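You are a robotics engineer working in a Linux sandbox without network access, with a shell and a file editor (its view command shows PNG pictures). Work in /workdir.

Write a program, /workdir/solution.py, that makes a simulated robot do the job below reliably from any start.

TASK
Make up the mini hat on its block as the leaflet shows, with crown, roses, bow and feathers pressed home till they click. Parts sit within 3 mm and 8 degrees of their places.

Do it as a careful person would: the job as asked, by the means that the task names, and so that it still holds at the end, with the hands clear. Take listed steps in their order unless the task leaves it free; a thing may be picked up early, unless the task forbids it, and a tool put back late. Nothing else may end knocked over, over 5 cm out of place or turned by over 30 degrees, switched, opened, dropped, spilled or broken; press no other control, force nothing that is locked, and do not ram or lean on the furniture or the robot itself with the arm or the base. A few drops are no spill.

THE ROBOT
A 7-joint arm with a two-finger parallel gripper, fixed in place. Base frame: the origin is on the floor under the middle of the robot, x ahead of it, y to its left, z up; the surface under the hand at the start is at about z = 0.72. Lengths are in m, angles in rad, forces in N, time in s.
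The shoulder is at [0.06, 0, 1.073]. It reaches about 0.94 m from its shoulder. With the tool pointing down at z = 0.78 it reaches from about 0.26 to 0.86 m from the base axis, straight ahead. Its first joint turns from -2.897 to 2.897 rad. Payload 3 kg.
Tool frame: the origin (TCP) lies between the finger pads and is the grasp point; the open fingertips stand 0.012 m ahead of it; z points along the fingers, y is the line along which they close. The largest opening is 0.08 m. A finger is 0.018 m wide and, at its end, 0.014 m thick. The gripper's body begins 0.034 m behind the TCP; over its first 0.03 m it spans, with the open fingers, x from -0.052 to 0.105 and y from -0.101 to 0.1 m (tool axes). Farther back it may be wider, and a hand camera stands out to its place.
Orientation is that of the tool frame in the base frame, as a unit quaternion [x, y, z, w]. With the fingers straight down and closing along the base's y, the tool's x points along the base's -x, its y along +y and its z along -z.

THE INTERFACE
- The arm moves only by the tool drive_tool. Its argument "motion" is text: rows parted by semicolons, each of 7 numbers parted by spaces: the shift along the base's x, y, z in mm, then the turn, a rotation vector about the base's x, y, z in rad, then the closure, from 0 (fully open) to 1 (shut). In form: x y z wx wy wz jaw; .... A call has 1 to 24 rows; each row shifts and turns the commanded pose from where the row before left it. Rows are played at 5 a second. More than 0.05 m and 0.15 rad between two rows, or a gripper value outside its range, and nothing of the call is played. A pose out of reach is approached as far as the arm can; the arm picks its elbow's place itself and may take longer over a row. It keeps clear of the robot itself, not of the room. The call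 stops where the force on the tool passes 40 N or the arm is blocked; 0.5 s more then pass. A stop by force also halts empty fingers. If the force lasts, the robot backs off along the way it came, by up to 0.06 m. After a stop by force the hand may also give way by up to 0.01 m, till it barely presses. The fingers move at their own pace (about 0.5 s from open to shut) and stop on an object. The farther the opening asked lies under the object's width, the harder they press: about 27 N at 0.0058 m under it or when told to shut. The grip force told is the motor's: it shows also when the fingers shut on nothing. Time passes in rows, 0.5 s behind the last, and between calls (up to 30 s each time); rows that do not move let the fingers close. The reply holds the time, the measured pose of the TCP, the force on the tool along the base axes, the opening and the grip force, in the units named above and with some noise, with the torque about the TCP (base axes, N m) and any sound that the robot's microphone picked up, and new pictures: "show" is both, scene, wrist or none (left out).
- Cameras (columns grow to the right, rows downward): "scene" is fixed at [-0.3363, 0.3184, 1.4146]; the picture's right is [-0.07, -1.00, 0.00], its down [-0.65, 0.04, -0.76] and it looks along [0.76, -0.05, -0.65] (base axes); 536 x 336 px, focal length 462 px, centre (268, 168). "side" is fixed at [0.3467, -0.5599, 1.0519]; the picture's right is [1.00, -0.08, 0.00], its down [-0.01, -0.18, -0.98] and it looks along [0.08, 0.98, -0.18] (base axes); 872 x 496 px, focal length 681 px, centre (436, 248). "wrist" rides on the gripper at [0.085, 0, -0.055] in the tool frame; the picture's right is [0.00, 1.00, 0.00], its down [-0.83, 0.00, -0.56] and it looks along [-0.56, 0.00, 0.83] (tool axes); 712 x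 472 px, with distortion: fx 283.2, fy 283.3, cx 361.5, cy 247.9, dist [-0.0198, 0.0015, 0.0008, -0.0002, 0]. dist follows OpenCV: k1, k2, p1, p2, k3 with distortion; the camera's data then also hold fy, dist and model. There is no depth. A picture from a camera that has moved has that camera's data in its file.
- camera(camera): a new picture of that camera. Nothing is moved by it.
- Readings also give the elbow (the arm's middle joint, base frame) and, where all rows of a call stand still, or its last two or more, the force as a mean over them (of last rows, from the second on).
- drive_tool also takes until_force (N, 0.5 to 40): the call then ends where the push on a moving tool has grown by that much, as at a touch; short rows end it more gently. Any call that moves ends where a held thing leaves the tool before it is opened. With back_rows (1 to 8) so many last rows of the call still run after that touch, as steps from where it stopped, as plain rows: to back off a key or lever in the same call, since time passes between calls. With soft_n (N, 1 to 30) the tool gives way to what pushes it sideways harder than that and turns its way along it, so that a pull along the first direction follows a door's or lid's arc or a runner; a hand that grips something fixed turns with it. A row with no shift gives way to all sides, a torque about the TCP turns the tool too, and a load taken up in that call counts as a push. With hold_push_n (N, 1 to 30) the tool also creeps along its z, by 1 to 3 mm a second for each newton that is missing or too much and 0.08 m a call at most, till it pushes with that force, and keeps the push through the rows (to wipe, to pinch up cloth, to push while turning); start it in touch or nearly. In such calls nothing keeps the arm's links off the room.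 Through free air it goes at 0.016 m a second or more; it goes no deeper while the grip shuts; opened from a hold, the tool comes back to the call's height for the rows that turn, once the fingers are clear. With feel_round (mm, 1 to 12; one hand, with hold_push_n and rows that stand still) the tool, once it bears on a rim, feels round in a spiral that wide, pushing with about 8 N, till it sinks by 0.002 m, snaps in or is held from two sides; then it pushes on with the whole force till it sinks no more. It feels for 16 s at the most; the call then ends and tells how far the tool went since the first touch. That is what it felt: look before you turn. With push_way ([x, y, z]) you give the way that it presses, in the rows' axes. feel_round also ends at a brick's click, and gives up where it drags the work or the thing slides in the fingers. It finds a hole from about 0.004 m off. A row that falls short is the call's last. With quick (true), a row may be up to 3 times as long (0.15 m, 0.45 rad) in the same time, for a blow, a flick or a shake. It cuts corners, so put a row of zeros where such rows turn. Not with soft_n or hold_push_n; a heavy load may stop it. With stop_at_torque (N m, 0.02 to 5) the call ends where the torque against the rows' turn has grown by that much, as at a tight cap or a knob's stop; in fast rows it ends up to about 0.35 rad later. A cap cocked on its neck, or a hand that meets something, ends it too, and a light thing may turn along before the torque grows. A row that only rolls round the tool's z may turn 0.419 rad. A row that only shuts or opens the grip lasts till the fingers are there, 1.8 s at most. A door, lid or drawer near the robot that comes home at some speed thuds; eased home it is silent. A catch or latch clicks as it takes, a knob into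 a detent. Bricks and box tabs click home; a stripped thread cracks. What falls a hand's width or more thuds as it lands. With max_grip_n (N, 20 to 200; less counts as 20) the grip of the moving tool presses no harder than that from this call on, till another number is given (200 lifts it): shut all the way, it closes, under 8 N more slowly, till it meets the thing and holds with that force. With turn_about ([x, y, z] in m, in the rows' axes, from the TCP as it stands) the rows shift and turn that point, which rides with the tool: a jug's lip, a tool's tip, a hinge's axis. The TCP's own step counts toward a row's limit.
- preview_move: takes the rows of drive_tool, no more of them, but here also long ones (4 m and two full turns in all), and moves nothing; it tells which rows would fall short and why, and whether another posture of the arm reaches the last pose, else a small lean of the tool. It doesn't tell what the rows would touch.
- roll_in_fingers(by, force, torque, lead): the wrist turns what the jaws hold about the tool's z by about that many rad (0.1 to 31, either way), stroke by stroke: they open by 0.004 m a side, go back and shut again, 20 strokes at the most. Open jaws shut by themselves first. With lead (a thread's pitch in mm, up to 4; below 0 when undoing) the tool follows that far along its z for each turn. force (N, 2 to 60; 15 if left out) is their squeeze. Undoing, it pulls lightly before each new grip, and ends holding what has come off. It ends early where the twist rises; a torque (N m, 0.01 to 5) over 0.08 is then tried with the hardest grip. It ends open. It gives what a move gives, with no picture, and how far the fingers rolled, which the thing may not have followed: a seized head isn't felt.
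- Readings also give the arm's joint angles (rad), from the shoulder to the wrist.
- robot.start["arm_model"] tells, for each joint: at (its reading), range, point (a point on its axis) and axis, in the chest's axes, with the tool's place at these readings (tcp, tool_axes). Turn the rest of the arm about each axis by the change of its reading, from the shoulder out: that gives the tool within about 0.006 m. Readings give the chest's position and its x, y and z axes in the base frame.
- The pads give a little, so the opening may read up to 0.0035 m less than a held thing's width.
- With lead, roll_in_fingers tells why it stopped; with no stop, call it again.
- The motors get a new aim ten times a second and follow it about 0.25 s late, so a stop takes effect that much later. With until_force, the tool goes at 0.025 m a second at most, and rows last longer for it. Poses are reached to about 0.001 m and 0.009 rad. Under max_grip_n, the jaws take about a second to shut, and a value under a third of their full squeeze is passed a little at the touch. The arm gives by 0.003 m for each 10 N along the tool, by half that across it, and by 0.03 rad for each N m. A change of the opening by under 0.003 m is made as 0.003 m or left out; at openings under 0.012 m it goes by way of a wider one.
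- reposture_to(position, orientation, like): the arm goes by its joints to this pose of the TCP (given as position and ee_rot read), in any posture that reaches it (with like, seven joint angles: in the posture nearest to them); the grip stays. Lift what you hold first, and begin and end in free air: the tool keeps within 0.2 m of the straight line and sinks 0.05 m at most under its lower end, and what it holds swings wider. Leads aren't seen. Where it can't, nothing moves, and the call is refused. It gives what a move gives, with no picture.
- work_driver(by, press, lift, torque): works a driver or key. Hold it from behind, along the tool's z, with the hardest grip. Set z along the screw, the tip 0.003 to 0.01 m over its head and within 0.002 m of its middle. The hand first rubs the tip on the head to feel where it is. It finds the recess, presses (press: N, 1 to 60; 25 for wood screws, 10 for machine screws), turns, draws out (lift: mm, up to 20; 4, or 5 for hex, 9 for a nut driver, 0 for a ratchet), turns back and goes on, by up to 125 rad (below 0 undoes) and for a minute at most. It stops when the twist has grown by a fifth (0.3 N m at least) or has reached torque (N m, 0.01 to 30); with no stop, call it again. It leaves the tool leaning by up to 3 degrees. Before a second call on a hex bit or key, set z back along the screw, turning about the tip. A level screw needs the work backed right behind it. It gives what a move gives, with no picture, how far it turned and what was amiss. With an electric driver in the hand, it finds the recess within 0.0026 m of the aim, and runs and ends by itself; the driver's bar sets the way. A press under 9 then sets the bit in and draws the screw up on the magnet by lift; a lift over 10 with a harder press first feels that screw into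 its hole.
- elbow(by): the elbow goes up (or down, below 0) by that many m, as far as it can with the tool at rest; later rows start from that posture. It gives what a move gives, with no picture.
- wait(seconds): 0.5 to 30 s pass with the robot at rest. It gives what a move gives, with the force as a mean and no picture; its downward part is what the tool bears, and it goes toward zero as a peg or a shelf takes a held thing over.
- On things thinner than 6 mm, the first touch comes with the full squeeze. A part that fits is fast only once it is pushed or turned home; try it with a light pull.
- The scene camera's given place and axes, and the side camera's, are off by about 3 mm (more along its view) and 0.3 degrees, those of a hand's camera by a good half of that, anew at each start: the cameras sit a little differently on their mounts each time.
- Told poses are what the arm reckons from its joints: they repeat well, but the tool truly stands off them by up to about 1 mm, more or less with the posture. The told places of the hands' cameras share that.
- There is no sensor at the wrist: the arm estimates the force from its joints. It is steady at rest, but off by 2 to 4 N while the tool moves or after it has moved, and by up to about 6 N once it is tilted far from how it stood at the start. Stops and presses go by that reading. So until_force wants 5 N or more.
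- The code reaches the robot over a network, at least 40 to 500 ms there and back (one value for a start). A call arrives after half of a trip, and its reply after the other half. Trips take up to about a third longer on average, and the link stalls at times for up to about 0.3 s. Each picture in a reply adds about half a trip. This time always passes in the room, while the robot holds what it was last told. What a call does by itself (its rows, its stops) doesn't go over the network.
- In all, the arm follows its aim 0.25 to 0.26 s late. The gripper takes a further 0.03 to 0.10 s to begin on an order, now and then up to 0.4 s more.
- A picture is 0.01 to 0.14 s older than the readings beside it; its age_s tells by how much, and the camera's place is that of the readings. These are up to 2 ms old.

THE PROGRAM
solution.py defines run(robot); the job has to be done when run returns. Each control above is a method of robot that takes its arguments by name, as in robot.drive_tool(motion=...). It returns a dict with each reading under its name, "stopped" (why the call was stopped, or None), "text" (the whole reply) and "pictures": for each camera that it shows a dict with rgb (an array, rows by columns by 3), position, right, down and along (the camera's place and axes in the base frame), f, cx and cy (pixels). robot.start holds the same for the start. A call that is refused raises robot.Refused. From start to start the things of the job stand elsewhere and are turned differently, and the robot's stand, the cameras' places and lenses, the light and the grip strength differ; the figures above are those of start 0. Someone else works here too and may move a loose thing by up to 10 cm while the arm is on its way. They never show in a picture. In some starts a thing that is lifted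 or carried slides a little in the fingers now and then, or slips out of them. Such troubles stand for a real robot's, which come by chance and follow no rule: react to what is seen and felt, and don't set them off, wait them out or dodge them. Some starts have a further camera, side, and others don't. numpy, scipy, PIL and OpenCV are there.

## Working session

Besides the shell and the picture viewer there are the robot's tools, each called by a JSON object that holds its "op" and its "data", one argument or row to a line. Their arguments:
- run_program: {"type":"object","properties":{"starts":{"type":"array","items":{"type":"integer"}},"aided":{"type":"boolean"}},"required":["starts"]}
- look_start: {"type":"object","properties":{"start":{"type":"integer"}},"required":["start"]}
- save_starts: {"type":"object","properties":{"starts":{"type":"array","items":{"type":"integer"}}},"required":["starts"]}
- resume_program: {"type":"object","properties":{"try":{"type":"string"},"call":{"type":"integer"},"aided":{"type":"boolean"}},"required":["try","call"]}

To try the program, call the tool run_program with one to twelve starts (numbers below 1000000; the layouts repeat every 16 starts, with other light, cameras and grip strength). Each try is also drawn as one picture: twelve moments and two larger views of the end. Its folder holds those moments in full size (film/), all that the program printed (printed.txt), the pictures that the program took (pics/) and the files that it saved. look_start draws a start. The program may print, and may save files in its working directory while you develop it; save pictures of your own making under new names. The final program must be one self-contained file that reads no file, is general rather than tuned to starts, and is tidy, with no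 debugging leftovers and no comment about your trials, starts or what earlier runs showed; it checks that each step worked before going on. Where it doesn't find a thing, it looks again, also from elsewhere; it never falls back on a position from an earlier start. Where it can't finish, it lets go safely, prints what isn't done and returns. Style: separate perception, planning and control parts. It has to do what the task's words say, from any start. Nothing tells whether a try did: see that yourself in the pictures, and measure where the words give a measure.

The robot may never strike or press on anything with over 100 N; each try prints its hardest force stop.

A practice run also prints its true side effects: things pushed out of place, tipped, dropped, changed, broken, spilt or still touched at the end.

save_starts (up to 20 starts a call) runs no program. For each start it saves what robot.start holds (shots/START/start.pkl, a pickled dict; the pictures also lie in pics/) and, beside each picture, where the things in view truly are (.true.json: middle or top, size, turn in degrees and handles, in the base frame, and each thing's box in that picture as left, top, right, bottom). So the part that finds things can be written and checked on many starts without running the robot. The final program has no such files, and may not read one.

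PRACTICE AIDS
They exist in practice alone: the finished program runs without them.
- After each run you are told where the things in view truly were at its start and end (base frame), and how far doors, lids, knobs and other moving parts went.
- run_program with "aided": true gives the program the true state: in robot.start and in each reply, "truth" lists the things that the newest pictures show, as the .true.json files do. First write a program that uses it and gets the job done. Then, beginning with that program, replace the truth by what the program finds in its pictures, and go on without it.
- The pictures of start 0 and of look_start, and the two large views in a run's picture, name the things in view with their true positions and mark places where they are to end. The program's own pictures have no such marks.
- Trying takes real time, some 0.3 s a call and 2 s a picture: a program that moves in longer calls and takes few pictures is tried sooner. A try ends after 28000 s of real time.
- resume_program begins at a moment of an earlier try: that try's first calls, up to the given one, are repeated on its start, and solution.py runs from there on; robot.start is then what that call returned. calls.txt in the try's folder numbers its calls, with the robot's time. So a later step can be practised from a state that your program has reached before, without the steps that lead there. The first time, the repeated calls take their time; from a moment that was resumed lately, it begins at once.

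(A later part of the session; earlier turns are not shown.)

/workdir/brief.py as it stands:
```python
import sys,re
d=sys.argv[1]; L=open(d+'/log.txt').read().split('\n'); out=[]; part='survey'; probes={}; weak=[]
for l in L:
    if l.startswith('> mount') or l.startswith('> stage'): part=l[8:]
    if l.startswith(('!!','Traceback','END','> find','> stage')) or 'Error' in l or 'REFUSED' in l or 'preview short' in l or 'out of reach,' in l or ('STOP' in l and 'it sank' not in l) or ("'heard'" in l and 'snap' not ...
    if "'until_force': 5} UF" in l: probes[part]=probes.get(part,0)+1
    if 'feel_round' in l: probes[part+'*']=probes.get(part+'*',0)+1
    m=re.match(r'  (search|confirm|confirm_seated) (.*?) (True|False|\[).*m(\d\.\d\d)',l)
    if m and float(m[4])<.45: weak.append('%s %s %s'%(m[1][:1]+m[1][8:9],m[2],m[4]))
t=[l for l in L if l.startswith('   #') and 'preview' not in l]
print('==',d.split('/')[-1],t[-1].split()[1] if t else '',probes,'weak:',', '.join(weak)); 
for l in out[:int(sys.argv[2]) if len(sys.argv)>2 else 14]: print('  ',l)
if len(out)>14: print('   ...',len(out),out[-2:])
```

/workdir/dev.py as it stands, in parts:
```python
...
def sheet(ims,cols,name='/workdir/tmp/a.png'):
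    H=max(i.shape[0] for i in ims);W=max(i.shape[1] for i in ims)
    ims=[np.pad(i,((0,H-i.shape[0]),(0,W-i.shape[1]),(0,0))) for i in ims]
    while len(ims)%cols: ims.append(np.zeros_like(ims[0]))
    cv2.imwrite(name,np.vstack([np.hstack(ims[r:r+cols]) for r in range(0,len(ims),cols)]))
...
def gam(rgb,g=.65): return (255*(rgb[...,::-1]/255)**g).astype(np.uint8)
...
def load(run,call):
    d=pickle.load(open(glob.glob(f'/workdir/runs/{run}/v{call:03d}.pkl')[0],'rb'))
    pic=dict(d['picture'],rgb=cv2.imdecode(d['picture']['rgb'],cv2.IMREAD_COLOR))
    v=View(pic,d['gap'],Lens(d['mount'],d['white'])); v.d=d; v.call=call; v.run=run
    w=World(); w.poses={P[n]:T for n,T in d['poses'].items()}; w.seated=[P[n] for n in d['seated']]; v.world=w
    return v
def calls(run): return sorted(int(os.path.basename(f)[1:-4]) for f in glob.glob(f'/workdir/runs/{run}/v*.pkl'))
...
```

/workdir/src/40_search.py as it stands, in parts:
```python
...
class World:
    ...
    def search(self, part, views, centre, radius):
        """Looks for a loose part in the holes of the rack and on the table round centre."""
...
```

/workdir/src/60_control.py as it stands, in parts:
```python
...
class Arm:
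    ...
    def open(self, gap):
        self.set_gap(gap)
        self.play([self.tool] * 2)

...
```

{"op": "run_program", "data": {
  "starts": [2,4,5,7,8,9,10,11,12,13,14,15],
  "aided": true
}}

```text
start 2: the program did not end by itself; ended at 106 s after 63 calls; force stops 0; side effects: none; picture: runs/024_start2/film.png
truly, at the start (base frame, m): hat block middle [0.316, 0.468, 0.749], turned -165.0 degrees; straw hat brim middle [0.046, 0.618, 0.729], turned -139.0 degrees; hat band middle [0.122, 0.494, 0.726], turned 72.0 degrees; pearl hatpin middle [0.229, 0.315, 0.725], turned 39.0 degrees; straw hat crown middle [0.185, 0.388, 0.743], turned 73.0 degrees; hat feather middle [0.498, 0.42, 0.799], turned -50.0 degrees; hat rose middle [0.395, 0.263, 0.769], turned -50.0 degrees; hat rose middle [0.402, 0.348, 0.769], turned -50.0 degrees; hat rose middle [0.356, 0.309, 0.769], turned -50.0 degrees; hat bow middle [0.441, 0.302, 0.768], turned -50.0 degrees; hat feather middle [0.537, 0.374, 0.799], turned -50.0 degrees; trimmings block middle [0.444, 0.344, 0.742], turned -50.0 degrees
truly, at the end (base frame, m): hat block middle [0.316, 0.468, 0.749], turned -165.0 degrees; straw hat brim middle [0.046, 0.618, 0.729], turned -139.0 degrees; hat band middle [0.122, 0.494, 0.726], turned 72.0 degrees; pearl hatpin middle [0.229, 0.315, 0.725], turned 39.0 degrees; straw hat crown middle [0.185, 0.388, 0.743], turned 73.0 degrees; hat feather middle [0.498, 0.42, 0.799], turned -50.0 degrees; hat rose middle [0.395, 0.263, 0.769], turned -50.0 degrees; hat rose middle [0.402, 0.348, 0.769], turned -50.0 degrees; hat rose middle [0.356, 0.309, 0.769], turned -50.0 degrees; hat bow middle [0.441, 0.302, 0.768], turned -50.0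 degrees; hat feather middle [0.537, 0.374, 0.799], turned -50.0 degrees; trimmings block middle [0.444, 0.344, 0.742], turned -50.0 degrees; mini hat leaflet middle [0.478, 0.653, 0.853], turned -45.0 degrees

start 4: the program did not end by itself; ended at 101 s after 63 calls; force stops 0; side effects: none; picture: runs/024_start4/film.png
truly, at the start (base frame, m): hat block middle [0.362, 0.442, 0.749], turned 82.0 degrees; straw hat brim middle [0.155, 0.55, 0.729], turned -90.0 degrees; hat band middle [0.257, 0.692, 0.726], turned -168.0 degrees; pearl hatpin middle [0.551, 0.194, 0.725], turned -65.0 degrees; straw hat crown middle [0.287, 0.317, 0.743], turned -145.0 degrees; hat feather middle [0.542, 0.384, 0.799], turned -41.0 degrees; hat rose middle [0.464, 0.213, 0.769], turned -41.0 degrees; hat rose middle [0.458, 0.298, 0.769], turned -41.0 degrees; hat rose middle [0.418, 0.253, 0.769], turned -41.0 degrees; hat bow middle [0.503, 0.259, 0.768], turned -41.0 degrees; hat feather middle [0.587, 0.345, 0.799], turned -41.0 degrees; little balloon middle [-0.032, 0.689, 0.763], turned -45.0 degrees; little balloon middle [0.01, 0.732, 0.763], turned -45.0 degrees; brass pole middle [-0.076, 0.733, 0.788], turned -45.0 degrees; brass pole middle [-0.033, 0.776, 0.788], turned -45.0 degrees; little balloon middle [0.053, 0.774, 0.763], turned -45.0 degrees
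truly, at the end (base frame, m): hat block middle [0.362, 0.442, 0.749], turned 82.0 degrees; straw hat brim middle [0.155, 0.55, 0.729], turned -90.0 degrees; hat band middle [0.257, 0.692, 0.726], turned -168.0 degrees; pearl hatpin middle [0.551, 0.194, 0.725], turned -65.0 degrees; straw hat crown middle [0.287, 0.317, 0.743], turned -145.0 degrees; hat feather middle [0.542, 0.384, 0.799], turned -41.0 degrees; hat rose middle [0.464, 0.213, 0.769], turned -41.0 degrees; hat rose middle [0.458, 0.298, 0.769], turned -41.0 degrees; hat rose middle [0.418, 0.253, 0.769], turned -41.0 degrees; hat bow middle [0.503, 0.259, 0.768], turned -41.0 degrees; hat feather middle [0.587, 0.345, 0.799], turned -41.0 degrees; trimmings block middle [0.5, 0.301, 0.742], turned -41.0 degrees; mini hat leaflet middle [0.571, 0.596, 0.853], turned -45.0 degrees

start 5: the program ran to its end; ended at 5286 s after 2819 calls; force stops 1, the hardest at 40 N; side effects: none; picture: runs/024_start5/film.png
truly, at the start (base frame, m): hat block middle [0.194, 0.453, 0.749], turned 126.0 degrees; straw hat brim middle [-0.032, 0.419, 0.729], turned 19.0 degrees; hat band middle [0.022, 0.6, 0.726], turned 105.0 degrees; pearl hatpin middle [0.308, 0.378, 0.725], turned -28.0 degrees; straw hat crown middle [0.249, 0.596, 0.743], turned 56.0 degrees; hat feather middle [0.361, 0.625, 0.799], turned 22.0 degrees; hat rose middle [0.476, 0.477, 0.769], turned 22.0 degrees; hat rose middle [0.398, 0.511, 0.769], turned 22.0 degrees; hat rose middle [0.42, 0.455, 0.769], turned 22.0 degrees; hat bow middle [0.454, 0.533, 0.768], turned 22.0 degrees; hat feather middle [0.416, 0.647, 0.799], turned 22.0 degrees
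truly, at the end (base frame, m): hat block middle [0.194, 0.453, 0.749], turned 126.0 degrees; straw hat brim middle [0.194, 0.452, 0.757], turned -62.0 degrees; hat band middle [0.194, 0.451, 0.759], turned 104.0 degrees; pearl hatpin middle [0.195, 0.452, 0.79], turned 132.0 degrees; straw hat crown middle [0.194, 0.452, 0.775], turned 26.0 degrees; hat feather middle [0.204, 0.497, 0.798], turned -61.0 degrees; hat rose middle [0.159, 0.49, 0.767], turned -61.0 degrees; hat rose middle [0.143, 0.449, 0.767], turned -62.0 degrees; hat rose middle [0.163, 0.41, 0.767], turned -62.0 degrees; hat bow middle [0.207, 0.401, 0.766], turned 118.0 degrees; hat feather middle [0.244, 0.423, 0.798], turned -61.0 degrees; little balloon middle [-0.26, 0.595, 0.763], turned 0.0 degrees; mini hat leaflet middle [0.18, 0.789, 0.853], turned 0.0 degrees; little balloon middle [-0.26, 0.535, 0.763], turned 0.0 degrees; brass pole middle [-0.322, 0.595, 0.788], turned 0.0 degrees; brass pole middle [-0.322, 0.535, 0.788], turned 0.0 degrees
band: it does not sit in its place
pin: it does not sit in its place
pin: it keeps turning up elsewhere
pin: the hand has no way to take it
pin: it keeps turning up elsewhere
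pin: the hand has no way to take it
Stopped: the pin is nowhere to be seen. Not done: pin

start 7: the program ran to its end; ended at 1133 s after 530 calls; force stops 1, the hardest at 40 N; side effects: none; picture: runs/024_start7/film.png
truly, at the start (base frame, m): hat block middle [0.377, 0.398, 0.749], turned 132.0 degrees; straw hat brim middle [0.218, 0.556, 0.729], turned 54.0 degrees; hat band middle [0.387, 0.744, 0.726], turned -93.0 degrees; pearl hatpin middle [0.407, 0.293, 0.725], turned 115.0 degrees; straw hat crown middle [0.489, 0.537, 0.743], turned -49.0 degrees; hat feather middle [0.604, 0.332, 0.799], turned -24.0 degrees; hat rose middle [0.58, 0.146, 0.769], turned -24.0 degrees; hat rose middle [0.55, 0.225, 0.769], turned -24.0 degrees; hat rose middle [0.525, 0.17, 0.769], turned -24.0 degrees; hat bow middle [0.604, 0.201, 0.768], turned -24.0 degrees; hat feather middle [0.659, 0.308, 0.799], turned -24.0 degrees
truly, at the end (base frame, m): hat block middle [0.377, 0.398, 0.749], turned 132.0 degrees; straw hat brim middle [0.374, 0.419, 0.779], turned 5.0 degrees; hat band middle [0.373, 0.42, 0.78], turned -89.0 degrees; pearl hatpin middle [0.181, 0.513, 0.725], turned 122.0 degrees; straw hat crown middle [0.373, 0.427, 0.795], turned -27.0 degrees; hat feather middle [0.334, 0.46, 0.8], turned 5.0 degrees; hat rose middle [0.324, 0.407, 0.792], turned 5.0 degrees; hat rose middle [0.355, 0.379, 0.809], turned 5.0 degrees; hat rose middle [0.398, 0.383, 0.81], turned 6.0 degrees; hat bow middle [0.424, 0.415, 0.794], turned 7.0 degrees; hat feather middle [0.419, 0.468, 0.803], turned 4.0 degrees; little balloon middle [0.074, 0.654, 0.763], turned -45.0 degrees; little balloon middle [0.117, 0.697, 0.763], turned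 -45.0 degrees; brass pole middle [0.03, 0.698, 0.788], turned -45.0 degrees; brass pole middle [0.073, 0.74, 0.788], turned -45.0 degrees; little balloon middle [0.159, 0.739, 0.763], turned -45.0 degrees
pin: the fingers missed it
pin: the fingers met something on the way down
pin: the hat has been moved
pin: the hand has no way to take it
pin: the hand has no way to take it
pin: the hand has no way to take it
pin: the hand has no way to take it
Stopped: gave up on the pin. Not done: pin

start 8: the program did not end by itself; ended at 138 s after 74 calls; force stops 0; side effects: ht brim is still touched; picture: runs/024_start8/film.png
truly, at the start (base frame, m): hat block middle [0.429, 0.314, 0.749], turned -166.0 degrees; straw hat brim middle [0.212, 0.423, 0.729], turned 31.0 degrees; hat band middle [0.293, 0.715, 0.726], turned 165.0 degrees; pearl hatpin middle [0.474, 0.094, 0.725], turned -122.0 degrees; straw hat crown middle [0.342, 0.529, 0.743], turned -64.0 degrees; hat feather middle [0.66, 0.312, 0.799], turned -53.0 degrees; hat rose middle [0.549, 0.161, 0.769], turned -53.0 degrees; hat rose middle [0.561, 0.245, 0.769], turned -53.0 degrees; hat rose middle [0.513, 0.209, 0.769], turned -53.0 degrees; hat bow middle [0.597, 0.197, 0.768], turned -53.0 degrees; hat feather middle [0.697, 0.264, 0.799], turned -53.0 degrees; trimmings block middle [0.603, 0.239, 0.742], turned -53.0 degrees
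truly, at the end (base frame, m): hat block middle [0.429, 0.314, 0.749], turned -166.0 degrees; straw hat brim middle [0.212, 0.423, 0.729], turned 30.0 degrees; hat band middle [0.293, 0.715, 0.726], turned 165.0 degrees; pearl hatpin middle [0.474, 0.094, 0.725], turned -122.0 degrees; straw hat crown middle [0.342, 0.529, 0.743], turned -64.0 degrees; hat feather middle [0.66, 0.312, 0.799], turned -53.0 degrees; hat rose middle [0.549, 0.161, 0.769], turned -53.0 degrees; hat rose middle [0.561, 0.245, 0.769], turned -53.0 degrees; hat rose middle [0.513, 0.209, 0.769], turned -53.0 degrees; hat bow middle [0.597, 0.197, 0.768], turned -53.0 degrees; hat feather middle [0.697, 0.264, 0.799], turned -53.0 degrees; little balloon middle [0.039, 0.619, 0.763], turned -45.0 degrees; little balloon middle [0.081, 0.661, 0.763], turned -45.0 degrees; little balloon middle [0.124, 0.704, 0.763], turned -45.0 degrees; carousel parts board middle [0.081, 0.704, 0.738], turned -45.0 degrees; brass pole middle [-0.005, 0.663, 0.788], turned -45.0 degrees

start 9: the program ran to its end; ended at 1974 s after 935 calls; force stops 0; side effects: none; picture: runs/024_start9/film.png
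truly, at the start (base frame, m): hat block middle [0.089, 0.654, 0.749], turned -180.0 degrees; straw hat brim middle [-0.104, 0.616, 0.729], turned -28.0 degrees; hat band middle [0.102, 0.529, 0.726], turned 131.0 degrees; pearl hatpin middle [0.337, 0.795, 0.725], turned 66.0 degrees; straw hat crown middle [0.206, 0.559, 0.743], turned 66.0 degrees; hat feather middle [0.297, 0.697, 0.799], turned 13.0 degrees; hat rose middle [0.389, 0.534, 0.769], turned 13.0 degrees; hat rose middle [0.317, 0.579, 0.769], turned 13.0 degrees; hat rose middle [0.331, 0.52, 0.769], turned 13.0 degrees; hat bow middle [0.376, 0.592, 0.768], turned 13.0 degrees; hat feather middle [0.355, 0.711, 0.799], turned 13.0 degrees; little balloon middle [-0.31, 0.565, 0.763], turned 0.0 degrees; little balloon middle [-0.31, 0.625, 0.763], turned 0.0 degrees; brass pole middle [-0.372, 0.565, 0.788], turned 0.0 degrees; brass pole middle [-0.372, 0.625, 0.788], turned 0.0 degrees; little balloon middle [-0.31, 0.685, 0.763], turned 0.0 degrees
truly, at the end (base frame, m): hat block middle [0.089, 0.654, 0.749], turned -180.0 degrees; straw hat brim middle [0.09, 0.653, 0.757], turned -47.0 degrees; hat band middle [0.089, 0.653, 0.759], turned 173.0 degrees; pearl hatpin middle [0.337, 0.795, 0.725], turned 66.0 degrees; straw hat crown middle [0.09, 0.653, 0.775], turned 63.0 degrees; hat feather middle [0.087, 0.699, 0.798], turned -47.0 degrees; hat rose middle [0.046, 0.68, 0.767], turned -48.0 degrees; hat rose middle [0.04, 0.637, 0.767], turned -46.0 degrees; hat rose middle [0.07, 0.605, 0.767], turned -47.0 degrees; hat bow middle [0.114, 0.607, 0.766], turned -47.0 degrees; hat feather middle [0.355, 0.711, 0.799], turned 13.0 degrees; trimmings block middle [0.34, 0.615,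 0.742], turned 13.0 degrees; mini hat leaflet middle [0.144, 0.938, 0.853], turned 3.0 degrees
right feather: it keeps turning up elsewhere
right feather: it keeps turning up elsewhere
right feather: it keeps turning up elsewhere
right feather: it keeps turning up elsewhere
right feather: it keeps turning up elsewhere
right feather: it keeps turning up elsewhere
right feather: it keeps turning up elsewhere
Stopped: gave up on the right feather. Not done: right feather, pin

start 10: the program ran to its end; ended at 1569 s after 728 calls; force stops 0; side effects: none; picture: runs/024_start10/film.png
truly, at the start (base frame, m): hat block middle [0.229, 0.363, 0.749], turned 42.0 degrees; straw hat brim middle [0.075, 0.528, 0.729], turned 62.0 degrees; hat band middle [0.185, 0.644, 0.726], turned -71.0 degrees; pearl hatpin middle [0.411, 0.524, 0.725], turned -145.0 degrees; straw hat crown middle [0.367, 0.452, 0.743], turned -118.0 degrees; hat feather middle [0.456, 0.407, 0.799], turned -46.0 degrees; hat rose middle [0.362, 0.244, 0.769], turned -46.0 degrees; hat rose middle [0.364, 0.329, 0.769], turned -46.0 degrees; hat rose middle [0.321, 0.288, 0.769], turned -46.0 degrees; hat bow middle [0.406, 0.286, 0.768], turned -46.0 degrees; hat feather middle [0.498, 0.363, 0.799], turned -46.0 degrees; trimmings block middle [0.407, 0.328, 0.742], turned -46.0 degrees
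truly, at the end (base frame, m): hat block middle [0.228, 0.359, 0.749], turned 42.0 degrees; straw hat brim middle [0.228, 0.359, 0.757], turned 19.0 degrees; hat band middle [0.227, 0.359, 0.759], turned 128.0 degrees; pearl hatpin middle [0.411, 0.524, 0.725], turned -145.0 degrees; straw hat crown middle [0.228, 0.359, 0.775], turned -53.0 degrees; hat feather middle [0.184, 0.375, 0.798], turned 19.0 degrees; hat rose middle [0.185, 0.33, 0.767], turned 19.0 degrees; hat rose middle [0.222, 0.307, 0.767], turned 19.0 degrees; hat rose middle [0.264, 0.321, 0.767], turned 18.0 degrees; hat bow middle [0.279, 0.363, 0.766], turned -161.0 degrees; hat feather middle [0.265, 0.403, 0.798], turned 20.0 degrees; mini hat leaflet middle [0.425, 0.688, 0.853], turned -44.0 degrees; trimmings block middle [0.406, 0.328, 0.742], turned -46.0 degrees
brim: it does not sit in its place
right feather: it keeps turning up elsewhere
right feather: it keeps turning up elsewhere
right feather: it keeps turning up elsewhere
right feather: it keeps turning up elsewhere
pin: the hand has no way to take it
pin: the hand has no way to take it
pin: the hand has no way to take it
pin: the hand has no way to take it
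pin: the hand has no way to take it
pin: the hand has no way to take it
pin: the hand has no way to take it
Stopped: gave up on the pin. Not done: pin

start 11: the program ran to its end; ended at 2097 s after 861 calls; force stops 0; side effects: none; picture: runs/024_start11/film.png
truly, at the start (base frame, m): hat block middle [0.431, 0.328, 0.749], turned -75.0 degrees; straw hat brim middle [0.295, 0.498, 0.729], turned -51.0 degrees; hat band middle [0.527, 0.515, 0.726], turned 125.0 degrees; pearl hatpin middle [0.714, 0.362, 0.725], turned -97.0 degrees; straw hat crown middle [0.282, 0.684, 0.743], turned 74.0 degrees; hat feather middle [0.645, 0.294, 0.799], turned -36.0 degrees; hat rose middle [0.581, 0.118, 0.769], turned -36.0 degrees; hat rose middle [0.568, 0.202, 0.769], turned -36.0 degrees; hat rose middle [0.533, 0.154, 0.769], turned -36.0 degrees; hat bow middle [0.617, 0.167, 0.768], turned -36.0 degrees; hat feather middle [0.694, 0.259, 0.799], turned -36.0 degrees; little balloon middle [0.074, 0.654, 0.763], turned -45.0 degrees; little balloon middle [0.117, 0.697, 0.763], turned -45.0 degrees; brass pole middle [0.03, 0.698, 0.788], turned -45.0 degrees; little balloon middle [0.159, 0.739, 0.763], turned -45.0 degrees; brass pole middle [0.073, 0.74, 0.788], turned -45.0 degrees
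truly, at the end (base frame, m): hat block middle [0.431, 0.328, 0.749], turned -75.0 degrees; straw hat brim middle [0.431, 0.329, 0.757], turned -94.0 degrees; hat band middle [0.431, 0.329, 0.759], turned 150.0 degrees; pearl hatpin middle [0.43, 0.329, 0.79], turned 82.0 degrees; straw hat crown middle [0.431, 0.329, 0.775], turned 40.0 degrees; hat feather middle [0.463, 0.362, 0.798], turned -94.0 degrees; hat rose middle [0.42, 0.38, 0.767], turned -94.0 degrees; hat rose middle [0.385, 0.354, 0.767], turned -93.0 degrees; hat rose middle [0.382, 0.31, 0.767], turned -93.0 degrees; hat bow middle [0.414, 0.279, 0.766], turned -93.0 degrees; hat feather middle [0.457, 0.277, 0.798], turned -94.0 degrees; trimmings block middle [0.61, 0.208, 0.742], turned -36.0 degrees; mini hat leaflet middle [0.65, 0.607, 0.853], turned -45.0 degrees
right feather: it keeps turning up elsewhere
right feather: it keeps turning up elsewhere
right feather: it keeps turning up elsewhere
right feather: it keeps turning up elsewhere
right feather: it keeps turning up elsewhere
The hat is made up.

start 12: the program ran to its end; ended at 769 s after 391 calls; force stops 0; side effects: none; picture: runs/024_start12/film.png
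truly, at the start (base frame, m): hat block middle [0.468, 0.465, 0.749], turned -92.0 degrees; straw hat brim middle [0.556, 0.719, 0.729], turned -7.0 degrees; hat band middle [0.635, 0.473, 0.726], turned -19.0 degrees; pearl hatpin middle [0.64, 0.316, 0.725], turned 160.0 degrees; straw hat crown middle [0.375, 0.61, 0.743], turned 63.0 degrees; hat feather middle [0.573, 0.2, 0.799], turned -108.0 degrees; hat rose middle [0.385, 0.204, 0.769], turned -108.0 degrees; hat rose middle [0.461, 0.243, 0.769], turned -108.0 degrees; hat rose middle [0.403, 0.262, 0.769], turned -108.0 degrees; hat bow middle [0.442, 0.186, 0.768], turned -108.0 degrees; hat feather middle [0.555, 0.143, 0.799], turned -108.0 degrees; trimmings block middle [0.48, 0.206, 0.742], turned -108.0 degrees; mini hat leaflet middle [0.793, 0.377, 0.853], turned -92.0 degrees
truly, at the end (base frame, m): hat block middle [0.468, 0.465, 0.749], turned -92.0 degrees; straw hat brim middle [0.468, 0.466, 0.757], turned 4.0 degrees; hat band middle [0.467, 0.466, 0.759], turned -31.0 degrees; pearl hatpin middle [0.467, 0.466, 0.79], turned -163.0 degrees; straw hat crown middle [0.468, 0.466, 0.775], turned 37.0 degrees; hat feather middle [0.515, 0.499, 0.798], turned 5.0 degrees; hat rose middle [0.418, 0.449, 0.767], turned 4.0 degrees; hat rose middle [0.449, 0.417, 0.767], turned 4.0 degrees; hat rose middle [0.493, 0.42, 0.767], turned 4.0 degrees; hat bow middle [0.519, 0.456, 0.766], turned -177.0 degrees; hat feather middle [0.43, 0.493, 0.798], turned 4.0 degrees; trimmings block middle [0.48, 0.207, 0.742], turned -108.0 degrees; mini hat leaflet middle [0.793, 0.377, 0.853], turned -92.0 degrees; little balloon middle [0.475, 0.86, 0.763], turned -90.0 degrees
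The hat is made up.

start 13: the program did not end by itself; ended at 103 s after 61 calls; force stops 0; side effects: none; picture: runs/024_start13/film.png
truly, at the start (base frame, m): hat block middle [0.529, 0.336, 0.749], turned 113.0 degrees; straw hat brim middle [0.273, 0.527, 0.729], turned 136.0 degrees; hat band middle [0.393, 0.62, 0.726], turned -99.0 degrees; pearl hatpin middle [0.799, 0.259, 0.725], turned -156.0 degrees; straw hat crown middle [0.646, 0.394, 0.743], turned 141.0 degrees; hat feather middle [0.709, 0.277, 0.799], turned -39.0 degrees; hat rose middle [0.636, 0.104, 0.769], turned -39.0 degrees; hat rose middle [0.628, 0.188, 0.769], turned -39.0 degrees; hat rose middle [0.59, 0.141, 0.769], turned -39.0 degrees; hat bow middle [0.674, 0.15, 0.768], turned -39.0 degrees; hat feather middle [0.756, 0.239, 0.799], turned -39.0 degrees; little balloon middle [0.109, 0.619, 0.763], turned -45.0 degrees; little balloon middle [0.152, 0.661, 0.763], turned -45.0 degrees; brass pole middle [0.066, 0.663, 0.788], turned -45.0 degrees; little balloon middle [0.194, 0.704, 0.763], turned -45.0 degrees; brass pole middle [0.108, 0.705, 0.788], turned -45.0 degrees
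truly, at the end (base frame, m): hat block middle [0.529, 0.336, 0.749], turned 113.0 degrees; straw hat brim middle [0.273, 0.527, 0.729], turned 136.0 degrees; hat band middle [0.393, 0.62, 0.726], turned -99.0 degrees; pearl hatpin middle [0.799, 0.259, 0.725], turned -156.0 degrees; straw hat crown middle [0.646, 0.394, 0.743], turned 141.0 degrees; hat feather middle [0.709, 0.277, 0.799], turned -39.0 degrees; hat rose middle [0.636, 0.104, 0.769], turned -39.0 degrees; hat rose middle [0.628, 0.188, 0.769], turned -39.0 degrees; hat rose middle [0.59, 0.141, 0.769], turned -39.0 degrees; hat bow middle [0.674, 0.15, 0.768], turned -39.0 degrees; hat feather middle [0.756, 0.239, 0.799], turned -39.0 degrees; trimmings block middle [0.67, 0.192, 0.742], turned -39.0 degrees; mini hat leaflet middle [0.685, 0.572, 0.853], turned -45.0 degrees

start 14: the program ran to its end; ended at 846 s after 416 calls; force stops 0; side effects: none; picture: runs/024_start14/film.png
truly, at the start (base frame, m): hat block middle [0.582, 0.368, 0.749], turned -116.0 degrees; straw hat brim middle [0.355, 0.467, 0.729], turned -43.0 degrees; hat band middle [0.522, 0.527, 0.726], turned 48.0 degrees; pearl hatpin middle [0.816, 0.162, 0.725], turned 176.0 degrees; straw hat crown middle [0.732, 0.395, 0.743], turned 149.0 degrees; hat feather middle [0.745, 0.253, 0.799], turned -48.0 degrees; hat rose middle [0.647, 0.093, 0.769], turned -48.0 degrees; hat rose middle [0.652, 0.178, 0.769], turned -48.0 degrees; hat rose middle [0.607, 0.138, 0.769], turned -48.0 degrees; hat bow middle [0.692, 0.133, 0.768], turned -48.0 degrees; hat feather middle [0.786, 0.209, 0.799], turned -48.0 degrees; little balloon middle [0.18, 0.619, 0.763], turned -45.0 degrees; little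 balloon middle [0.223, 0.661, 0.763], turned -45.0 degrees; little balloon middle [0.265, 0.704, 0.763], turned -45.0 degrees; brass pole middle [0.136, 0.663, 0.788], turned -45.0 degrees; little balloon middle [0.308, 0.746, 0.763], turned -45.0 degrees
truly, at the end (base frame, m): hat block middle [0.582, 0.368, 0.749], turned -116.0 degrees; straw hat brim middle [0.581, 0.368, 0.757], turned -99.0 degrees; hat band middle [0.581, 0.368, 0.759], turned 69.0 degrees; pearl hatpin middle [0.816, 0.162, 0.725], turned 176.0 degrees; straw hat crown middle [0.581, 0.368, 0.775], turned -175.0 degrees; hat feather middle [0.744, 0.252, 0.799], turned -47.0 degrees; hat rose middle [0.575, 0.42, 0.767], turned 81.0 degrees; hat rose middle [0.538, 0.397, 0.767], turned 20.0 degrees; hat rose middle [0.531, 0.354, 0.767], turned 81.0 degrees; hat bow middle [0.692, 0.132, 0.768], turned -47.0 degrees; hat feather middle [0.785, 0.208, 0.799], turned -47.0 degrees; trimmings block middle [0.693, 0.175, 0.742], turned -47.0 degrees
bow: the hand has no way to take it
bow: the hand has no way to take it
bow: the hand has no way to take it
bow: the hand has no way to take it
bow: the hand has no way to take it
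bow: the hand has no way to take it
bow: the hand has no way to take it
Stopped: gave up on the bow. Not done: bow, left feather, right feather, pin

start 15: the program ran to its end; ended at 576 s after 348 calls; force stops 0; side effects: none; picture: runs/024_start15/film.png
truly, at the start (base frame, m): hat block middle [0.39, 0.35, 0.749], turned 140.0 degrees; straw hat brim middle [0.201, 0.482, 0.729], turned -122.0 degrees; hat band middle [0.22, 0.705, 0.726], turned -167.0 degrees; pearl hatpin middle [0.545, 0.435, 0.725], turned -122.0 degrees; straw hat crown middle [0.337, 0.591, 0.743], turned -47.0 degrees; hat feather middle [0.575, 0.305, 0.799], turned -59.0 degrees; hat rose middle [0.448, 0.167, 0.769], turned -59.0 degrees; hat rose middle [0.469, 0.249, 0.769], turned -59.0 degrees; hat rose middle [0.417, 0.218, 0.769], turned -59.0 degrees; hat bow middle [0.5, 0.198, 0.768], turned -59.0 degrees; hat feather middle [0.606, 0.253, 0.799], turned -59.0 degrees; trimmings block middle [0.51, 0.239, 0.742], turned -59.0 degrees
truly, at the end (base frame, m): hat block middle [0.389, 0.35, 0.749], turned 140.0 degrees; straw hat brim middle [0.331, 0.385, 0.761], turned 163.0 degrees; hat band middle [0.22, 0.705, 0.726], turned -167.0 degrees; pearl hatpin middle [0.545, 0.435, 0.725], turned -122.0 degrees; straw hat crown middle [0.324, 0.389, 0.778], turned -168.0 degrees; hat feather middle [0.575, 0.305, 0.799], turned -59.0 degrees; hat rose middle [0.448, 0.167, 0.769], turned -59.0 degrees; hat rose middle [0.469, 0.249, 0.769], turned -59.0 degrees; hat rose middle [0.417, 0.218, 0.769], turned -59.0 degrees; hat bow middle [0.5, 0.198, 0.768], turned -59.0 degrees; hat feather middle [0.606, 0.253, 0.799], turned -59.0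 degrees; little balloon middle [0.131, 0.781, 0.763], turned -45.0 degrees; little balloon middle [0.088, 0.739, 0.763], turned -45.0 degrees; brass pole middle [0.087, 0.825, 0.788], turned -45.0 degrees; little balloon middle [0.046, 0.697, 0.763], turned -45.0 degrees; brass pole middle [0.044, 0.783, 0.788], turned -45.0 degrees
crown: it does not sit in its place
Stopped: the crown is nowhere to be seen. Not done: crown, band, red rose, pink rose, yellow rose, bow, left feather, right feather, pin
```

```bash
cd /workdir; for s in 2 4 8 13; do tail -3 runs/024_start$s/printed.txt; tail -2 runs/024_start$s/log.txt | cut -c1-200; done; dmesg 2>/dev/null | tail -5; grep END runs/024*/log.txt; df -h . | tail -1; cat /sys/fs/cgroup/memory.max /sys/fs/cgroup/memory.events 2>/dev/null
```

```text
  search yellow rose [357.3 309.8 764.0 y-49.9 t0.0] m0.57 (0.9s)
  search bow [441.2 302.0 764.0 y-50.2 t0.0] m0.64 (1.1s)
  search yellow rose [418.7 252.8 764.1 y-41.1 t0.0] m0.51 (10.7s)
  search bow [503.2 258.5 764.1 y-40.6 t0.0] m0.71 (1.4s)
   #72 132s [211.8 423.2 779.0 y36 l0] F [-1.5, 0.6, 2.1] g58.0 q0.35    
   #73 135s [212.1 423.5 739.6 y36 l0] F [-0.3, -2.2, 1.5] g58.0 q0.23  {'until_force': 7}  
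  search bow [674.6 149.6 763.8 y-39.7 t0.0] m0.66 (1.4s)
  search pin [248.4 868.9 727.7 y-45.4 t81.5] m0.47 (3.4s)
runs/024_start10/log.txt:END cpu 295s views 192 calls 728
runs/024_start11/log.txt:END cpu 187s views 187 calls 861
runs/024_start12/log.txt:END cpu 135s views 87 calls 391
runs/024_start14/log.txt:END cpu 134s views 105 calls 416
runs/024_start15/log.txt:END cpu 121s views 87 calls 348
runs/024_start5/log.txt:END cpu 1102s views 724 calls 2819
runs/024_start7/log.txt:END cpu 234s views 117 calls 530
runs/024_start9/log.txt:END cpu 181s views 216 calls 935
/dev/vda        252G  4.5G   77G   6% /
```

```bash
cd /workdir && for s in 12 15; do python brief.py runs/024_start$s 10 | cut -c1-250; done; grep -n "mount crown" -A48 runs/024_start15/log.txt | cut -c1-220 | head -60
```

```text
== 024_start12 769s {'brim*': 1, 'pink rose': 1, 'bow': 2, 'pin': 2} weak: s pin 0.35, c left feather 0.36, c left feather 0.29, c left feather 0.29, c left feather 0.34, c left feather 0.35, c left feather 0.36, cs right feather 0.41, cs pin 0.42
   #66 preview short: row 2, 3, 4 (row 2: the arm would meet the robot's body; short by 0.097 m and 0.367 rad; another posture of the arm reaches the last pose)
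   #67 preview short: row 2, 3 (row 2: the arm would meet the robot's body; short by 0.217 m and 0.454 rad; another posture of the arm reaches the last pose)
   #68 preview short: row 2, 3 (row 2: the arm would meet the robot's body; short by 0.218 m and 0.262 rad; another posture of the arm reaches the last pose)
   #69 preview short: row 2, 3 (row 2: the arm would meet the robot's body; short by 0.217 m and 0.646 rad; another posture of the arm reaches the last pose)
   #70 preview short: row 2, 3 (row 2: the arm would meet the robot's body; short by 0.218 m and 0.506 rad; another posture of the arm reaches the last pose)
   > find left feather
   > find left feather
   > find left feather
   > find left feather
   > find left feather
   ... 15 ['!! The hat is made up.', 'END cpu 135s views 87 calls 391']
== 024_start15 576s {} weak: cs crown 0.26, c crown 0.23, s crown 0.27, s crown 0.31, s crown 0.28, s crown 0.42, s crown 0.31, s crown 0.22, s crown 0.14, s crown 0.44, s crown 0.00, s crown 0.00, s crown 0.17, s crown 0.22, s crown 0.30, s crown 0.
   !! crown: it does not sit in its place
   > find crown
   #285 preview short: row 1, 2 (row 1: the arm would meet the robot's body; short by 0.097 m and 0.052 rad; another posture of the arm reaches the last pose)
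   #286 preview short: row 2, 3 (row 2: the arm would meet the robot's body; short by 0.142 m and 0.454 rad; another posture of the arm reaches the last pose)
   #287 preview short: row 1, 2 (row 1: the arm would meet the robot's body; short by 0.144 m and 0.209 rad; another posture of the arm reaches the last pose)
   #288 preview short: row 2, 3, 4, 5 (row 2: the arm would meet the robot's body; short by 0.041 m and 0.244 rad; another posture of the arm reaches the last pose
   #289 preview short: row 1, 2 (row 1: the arm would meet the robot's body; short by 0.097 m and 0.175 rad; another posture of the arm reaches the last pose)
   #290 preview short: row 1, 2 (row 1: the arm would meet the robot's body; short by 0.097 m and 0.035 rad; another posture of the arm reaches the last pose)
   !! Stopped: the crown is nowhere to be seen. Not done: crown, band, red rose, pink rose, yellow rose, bow, left feather, right feather, pin
   END cpu 121s views 87 calls 348
94:> mount crown
95-> withdraw
96-   #84 139s [389.8 349.8 916.6 y45 l0] F [0.0, -0.4, 1.0] g50.2 q0.55    
97-   #85 140s [389.7 349.8 917.2 y45 l0] F [0.6, 0.4, 0.5] g50.2 q0.11 reposture_to   
98-  plan crown cost 0.1 h[ 0.  0. 30.] grip [0. 0. 0.] at [337.1 590.7 750.0 y40 l0] to [389.9 349.9 781.4 y45 l0] (0.1s)
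99-> take crown
100-   #87 142s [337.2 590.2 916.4 y40 l0] F [0.4, -0.8, 1.0] g65.4 q0.20    
101-   #88 144s [337.1 591.0 800.6 y40 l0] F [-0.4, 0.5, 0.3] g65.4 q0.18    
102-   #89 145s [337.2 590.6 800.1 y40 l0] F [-0.1, 0.1, 0.5] g65.4 q0.18  {'show': 'wrist'}  
103-  confirm crown True [336.5 590.5 720.0 y0.0 t0.0] m0.87(s0.87 c1.00 n116) err(-0.5 -0.5 0.0) true y-47 t0 (0.1s)
104-   #90 146s [336.2 590.7 790.2 y40 l0] F [0.1, 0.1, 0.8] g65.4 q0.17    
105-   #91 149s [336.5 591.1 749.9 y40 l0] F [1.0, 0.4, -0.8] g65.4 q0.16  {'until_force': 7}  
106-   #92 150s [336.7 591.0 750.1 y40 l0] F [1.0, 0.5, -0.6] g50.2 q0.16    
107-   #93 151s [336.9 590.4 779.6 y40 l0] F [-0.3, 0.9, -0.2] g50.2 q0.17    
108-   #94 152s [336.9 590.5 779.8 y40 l0] F [-0.1, 0.5, 0.4] g50.2 q0.17  {'show': 'wrist'}  
109-  held crown m0.90(s0.91 c0.99 n80) d[0.  0.  0.3] r[-0.  -0.4 -0. ]; m0.91(s0.91 c0.99 n80) d[ 0.1 -0.   0.3] r[-0.  -0.5 -0.1]; err(-0.2 -1.0 0.1) true y-47 t0
110-> line_up crown
111-   #95 154s [336.4 590.2 843.9 y40 l0] F [-1.0, 0.7, -0.6] g50.2 q0.20    
112-   #96 156s [389.5 351.3 844.3 y45 l0] F [-1.1, 1.2, 0.5] g50.2 q0.12    
113-   #97 157s [389.7 350.8 824.5 y44 l0] F [-0.4, 0.6, 1.7] g50.2 q0.12    
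114-   #98 158s [389.5 350.6 824.2 y44 l0] F [-0.5, 0.5, 1.8] g50.2 q0.12  {'show': 'wrist'}  
115-  held crown m0.87(s0.87 c1.00 n80) d[ 0. -0. -0.] r[ 0.1 -0.2 -0. ]; m0.87(s0.87 c0.99 n80) d[ 0. -0. -0.] r[ 0.1 -0.3 -0.2]; err(-0.8 -1.0 0.0) true y-61 t0
116-  confirm brim True [389.8 349.9 748.0 y-88.7 t0.0] m0.65(s0.73 c0.79 n334) err(-0.2 -1.1 0.2) true y-89 t0 (0.1s)
117-> insert crown
118-   #99 159s [390.4 350.8 814.2 y44 l1] F [0.2, 0.1, 0.8] g50.2 q0.10    
119-   #100 162s [389.7 350.3 783.0 y44 l1] F [-0.2, 0.2, 0.3] g50.2 q0.09  {'until_force': 7} UF {'heard': 'snap'}
120-> release
121-   #101 169s [390.9 350.1 783.6 y44 l1] F [3.3, -1.7, 0.6] g56.6 q0.09    
122-   #102 171s [389.6 349.9 832.7 y44 l1] F [-0.6, 0.9, 1.4] g57.4 q0.13    
123-   #103 172s [389.7 350.0 832.6 y44 l1] F [-0.4, 0.8, 1.4] g57.4 q0.13  {'show': 'wrist'}  
124-  confirm_seated crown False [389.9 350.1 755.3 y-13.7 t0.0] off [0.  0.2 3.8] m0.26(s0.26 c1.00 n117) err(3.9 0.1 -47.7) true y-61 t2 (0.1s)
125-!! crown: it does not sit in its place
126:> mount crown
127-  plan crown cost 0.1 h[ 0.  0. 30.] grip [0. 0. 0.] at [389.7 349.7 782.9 y45 l0] to [389.8 349.9 781.5 y45 l0] (0.2s)
128-> take crown
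129-   #105 173s [389.6 350.0 833.5 y45 l0] F [-1.0, 0.2, -0.5] g65.4 q0.13    
130-   #106 174s [389.7 350.0 833.5 y45 l0] F [-1.0, 0.1, -0.5] g65.4 q0.13  {'show': 'wrist'}  
131-  confirm crown False [393.9 349.3 752.8 y-13.8 t0.2] m0.23(s0.23 c1.00 n110) err(11.9 -0.6 -51.2) true y-61 t3 (0.1s)
132-> find crown
133-   #108 176s [389.8 349.3 945.8 y45 l0] F [0.3, -1.0, -0.5] g65.4 q0.17    
134-   #109 178s [342.1 299.0 944.9 y0 l0] F [-1.2, 0.4, 0.4] g65.4 q0.21    
135-   #110 178s [342.2 299.1 944.9 y0 l0] F [-1.0, 0.2, 0.6] g65.4 q0.21  {'show': 'wrist'}  
136-   #112 181s [421.4 287.1 947.0 y78 l0] F [0.2, -0.7, 1.0] g65.4 q0.05    
137-   #113 182s [420.9 287.3 946.8 y78 l0] F [-0.3, -0.3, -0.1] g65.4 q0.05  {'show': 'wrist'}  
138-   #115 187s [325.6 376.6 946.8 y-78 l1] F [-0.3, -1.1, -0.9] g65.4 q0.33    
139-   #116 188s [325.7 376.5 946.8 y-78 l0] F [-0.3, -0.4, -0.6] g65.4 q0.33  {'show': 'wrist'}  
140-  search crown [386.3 241.5 720.0 y0.0 t0.0] m0.27 (0.9s)
141-> withdraw
142-   #117 191s [326.0 376.6 1046.6 y-78 l0] F [-0.2, 1.2, -0.3] g65.4 q0.26    
143-   #118 193s [326.1 376.6 1046.2 y-78 l1] F [0.8, 1.0, 0.5] g65.4 q0.06 reposture_to   
144-   #120 195s [448.0 205.3 1046.3 y0 l0] F [0.1, -0.1, 0.8] g65.4 q-0.29    
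145-   #121 197s [447.9 206.2 911.7 y-0 l0] F [-0.1, 0.7, 1.1] g65.4 q-0.30    
146-   #122 198s [447.8 206.1 912.0 y-0 l0] F [-0.1, 0.7, 1.0] g65.4 q-0.30  {'show': 'wrist'}  
147-   #124 202s [520.0 168.4 911.9 y78 l0] F [0.2, 0.5, 0.4] g65.4 q-0.32    
148-   #125 203s [519.8 168.5 912.1 y78 l0] F [0.5, 0.8, 0.5] g65.4 q-0.32  {'show': 'wrist'}  
149-   #127 208s [457.1 285.2 911.9 y-78 l1] F [-0.2, -0.5, 0.0] g65.4 q-0.39    
150-   #128 209s [457.1 285.1 912.0 y-78 l0] F [-0.7, -0.7, -0.3] g65.4 q-0.39  {'show': 'wrist'}  
151-  search crown [565.5 151.0 720.0 y0.0 t0.0] m0.31 (0.9s)
152-> withdraw
153-   #129 212s [457.0 284.0 1012.0 y-78 l0] F [0.4, 1.3, -0.3] g65.4 q-0.37    
```

```bash
cd /workdir && python - <<'E'
from dev import *
sheet([gam(load('024_start15',c).rgb) for c in (98,103,106,110)],2)
E
sed -n 100,104p runs/024_start15/calls.txt | cut -c1-420; grep -h -A1 "^> release" runs/02[014]*/log.txt | grep '#' | awk '{print $1}' | wc -l; python - <<'E'
import re,glob
for f in sorted(glob.glob('/workdir/runs/02[014]*/log.txt')):
    L=open(f).read().split('\n'); part=''; out=[]
    for i,l in enumerate(L):
        if l.startswith('> mount'): part=l[8:]
        if l.startswith('> release'):
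            p=[x for x in L[:i] if x.startswith('   #') and 'preview' not in x][-1]
            dt=int(L[i+1].split()[1][:-1])-int(p.split()[1][:-1])
            if dt>2: out.append((part,dt,re.search(r'F \[.*?\] g\S+',L[i+1])[0]))
    print(f.split('/')[-2],out)
E
```

```text
100 162.4 s drive_tool
101 169.3 s drive_tool
102 170.7 s drive_tool
103 171.5 s drive_tool
104 171.9 s preview_move
123
020_start6 []
021_start0 []
021_start1 []
021_start2 []
021_start3 []
024_start10 []
024_start11 [('brim', 3, 'F [1.3, -0.5, -0.9] g50.2')]
024_start12 []
024_start13 []
024_start14 []
024_start15 [('crown', 7, 'F [3.3, -1.7, 0.6] g56.6')]
024_start2 []
024_start4 []
024_start5 []
024_start7 []
024_start8 []
024_start9 [('brim', 3, 'F [0.7, -0.3, -1.0] g50.2'), ('left feather', 3, 'F [0.9, -0.8, 0.1] g13.7')]
```

View /workdir/tmp/a.png

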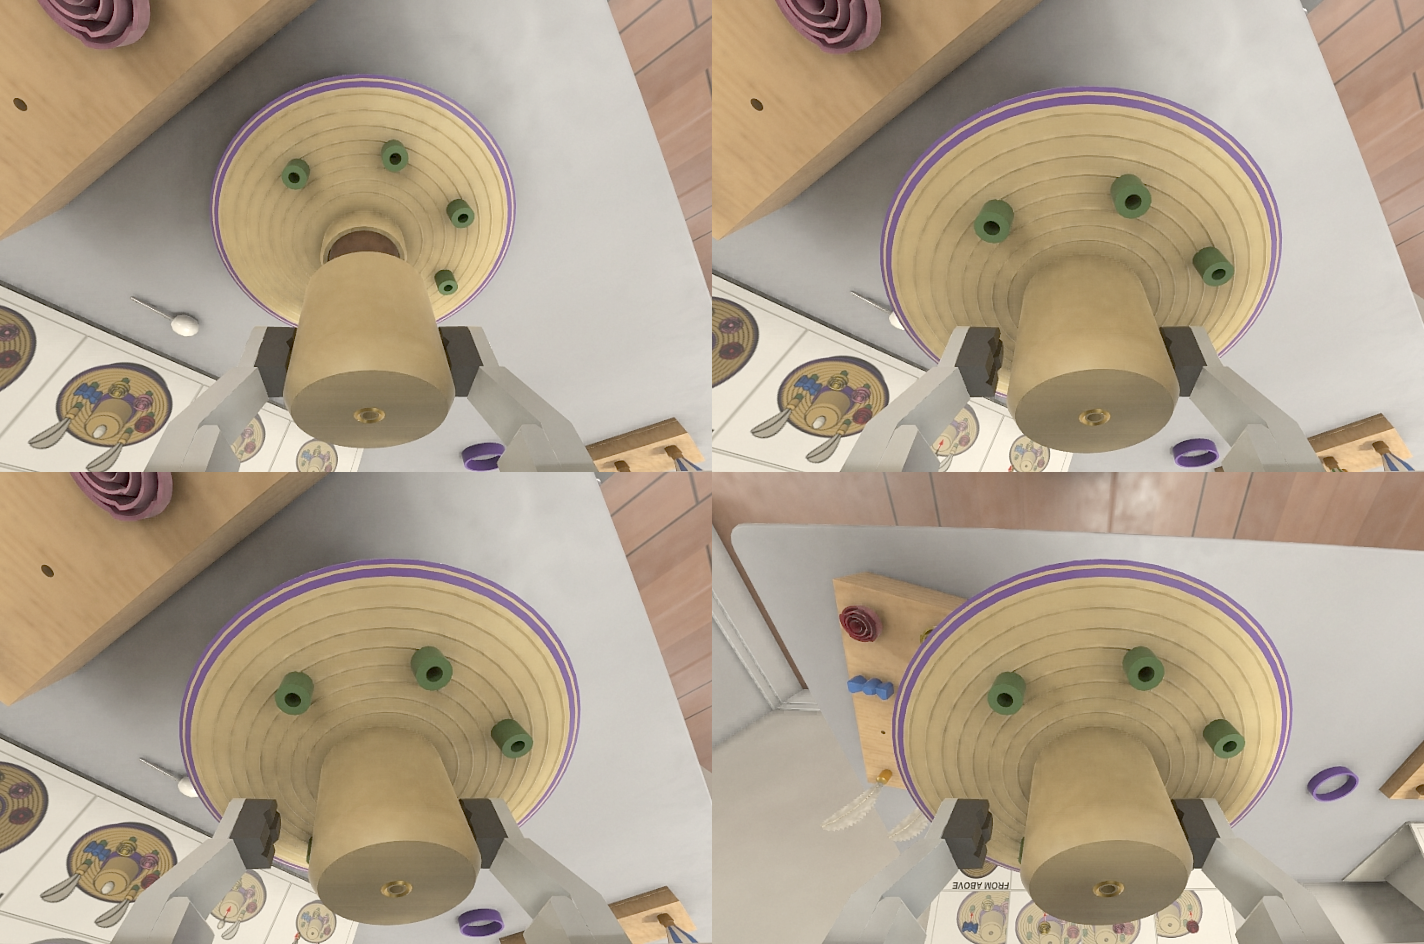

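```bash
cd /workdir && grep -n "heard\|STOP" runs/024_start15/log.txt | cut -c1-200; python - <<'E'
from dev import *
for c in calls('024_start15'):
    if 100<c<260:
        d=pickle.load(open(f'runs/024_start15/v{c:03d}.pkl','rb'))
        print(c,[(t['centre'][2],round(t['tilt'])) for t in d['truth'] if 'crown' in t['name']],end=' ')
E
echo; python brief.py runs/024_start7 30 | cut -c1-220
```

```text
119:   #100 162s [389.7 350.3 783.0 y44 l1] F [-0.2, 0.2, 0.3] g50.2 q0.09  {'until_force': 7} UF {'heard': 'snap'}
103 [(0.826, 2)] 106 [(0.827, 3)] 110 [(0.939, 3)] 113 [(0.94, 3)] 116 [(0.94, 3)] 122 [(0.905, 3)] 125 [(0.905, 3)] 128 [(0.905, 4)] 134 [(0.912, 4)] 137 [(0.912, 4)] 140 [(0.912, 4)] 144 [(0.778, 25)] 147 [(0.778, 25)] 150 [(0.778, 25)] 153 [(0.778, 25)] 156 [(0.778, 25)] 161 [(0.778, 25)] 164 [(0.778, 25)] 169 [(0.778, 25)] 172 [(0.778, 25)] 175 [(0.778, 25)] 178 [(0.778, 25)] 181 [(0.778, 25)] 184 [(0.778, 25)] 189 [(0.778, 25)] 193 [(0.778, 25)] 196 [(0.778, 25)] 199 [(0.778, 25)] 204 [(0.778, 25)] 207 [(0.778, 25)] 210 [(0.778, 25)] 214 [(0.778, 25)] 217 [(0.778, 25)] 220 [(0.778, 25)] 223 [(0.778, 25)] 226 [(0.778, 25)] 230 [(0.778, 25)] 234 [(0.778, 25)] 238 [(0.778, 25)] 245 [(0.778, 25)] 249 [(0.778, 25)] 252 [(0.778, 25)] 255 [(0.778, 25)] 258 [(0.778, 25)] 
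== 024_start7 1133s {'bow': 6, 'right feather': 1} weak: s pin 0.42, c right feather 0.36, c right feather 0.42, cs right feather 0.40, s pin 0.32, c crown 0.20, s crown 0.00, s crown 0.00, s crown 0.00
   > stage band
   #109 218s [386.3 745.8 734.7 y-36 l18] g72.4 q-0.15  {'until_force': 7} STOP stopped in row 12: the force on the tool passed its limit at 40 N (the readings are from after the stop); the com
   > find right feather
   > find pin
   > stage pin
   !! pin: the fingers missed it
   > find pin
   !! pin: the fingers met something on the way down
   > stage pin
   > find crown
   !! pin: the hat has been moved
   > stage pin
   > find pin
   !! pin: the hand has no way to take it
   > stage pin
   > find pin
   !! pin: the hand has no way to take it
   > stage pin
   > find pin
   !! pin: the hand has no way to take it
   > stage pin
   > find pin
   !! pin: the hand has no way to take it
   !! Stopped: gave up on the pin. Not done: pin
   END cpu 234s views 117 calls 530
   ... 25 ['!! Stopped: gave up on the pin. Not done: pin', 'END cpu 234s views 117 calls 530']
```

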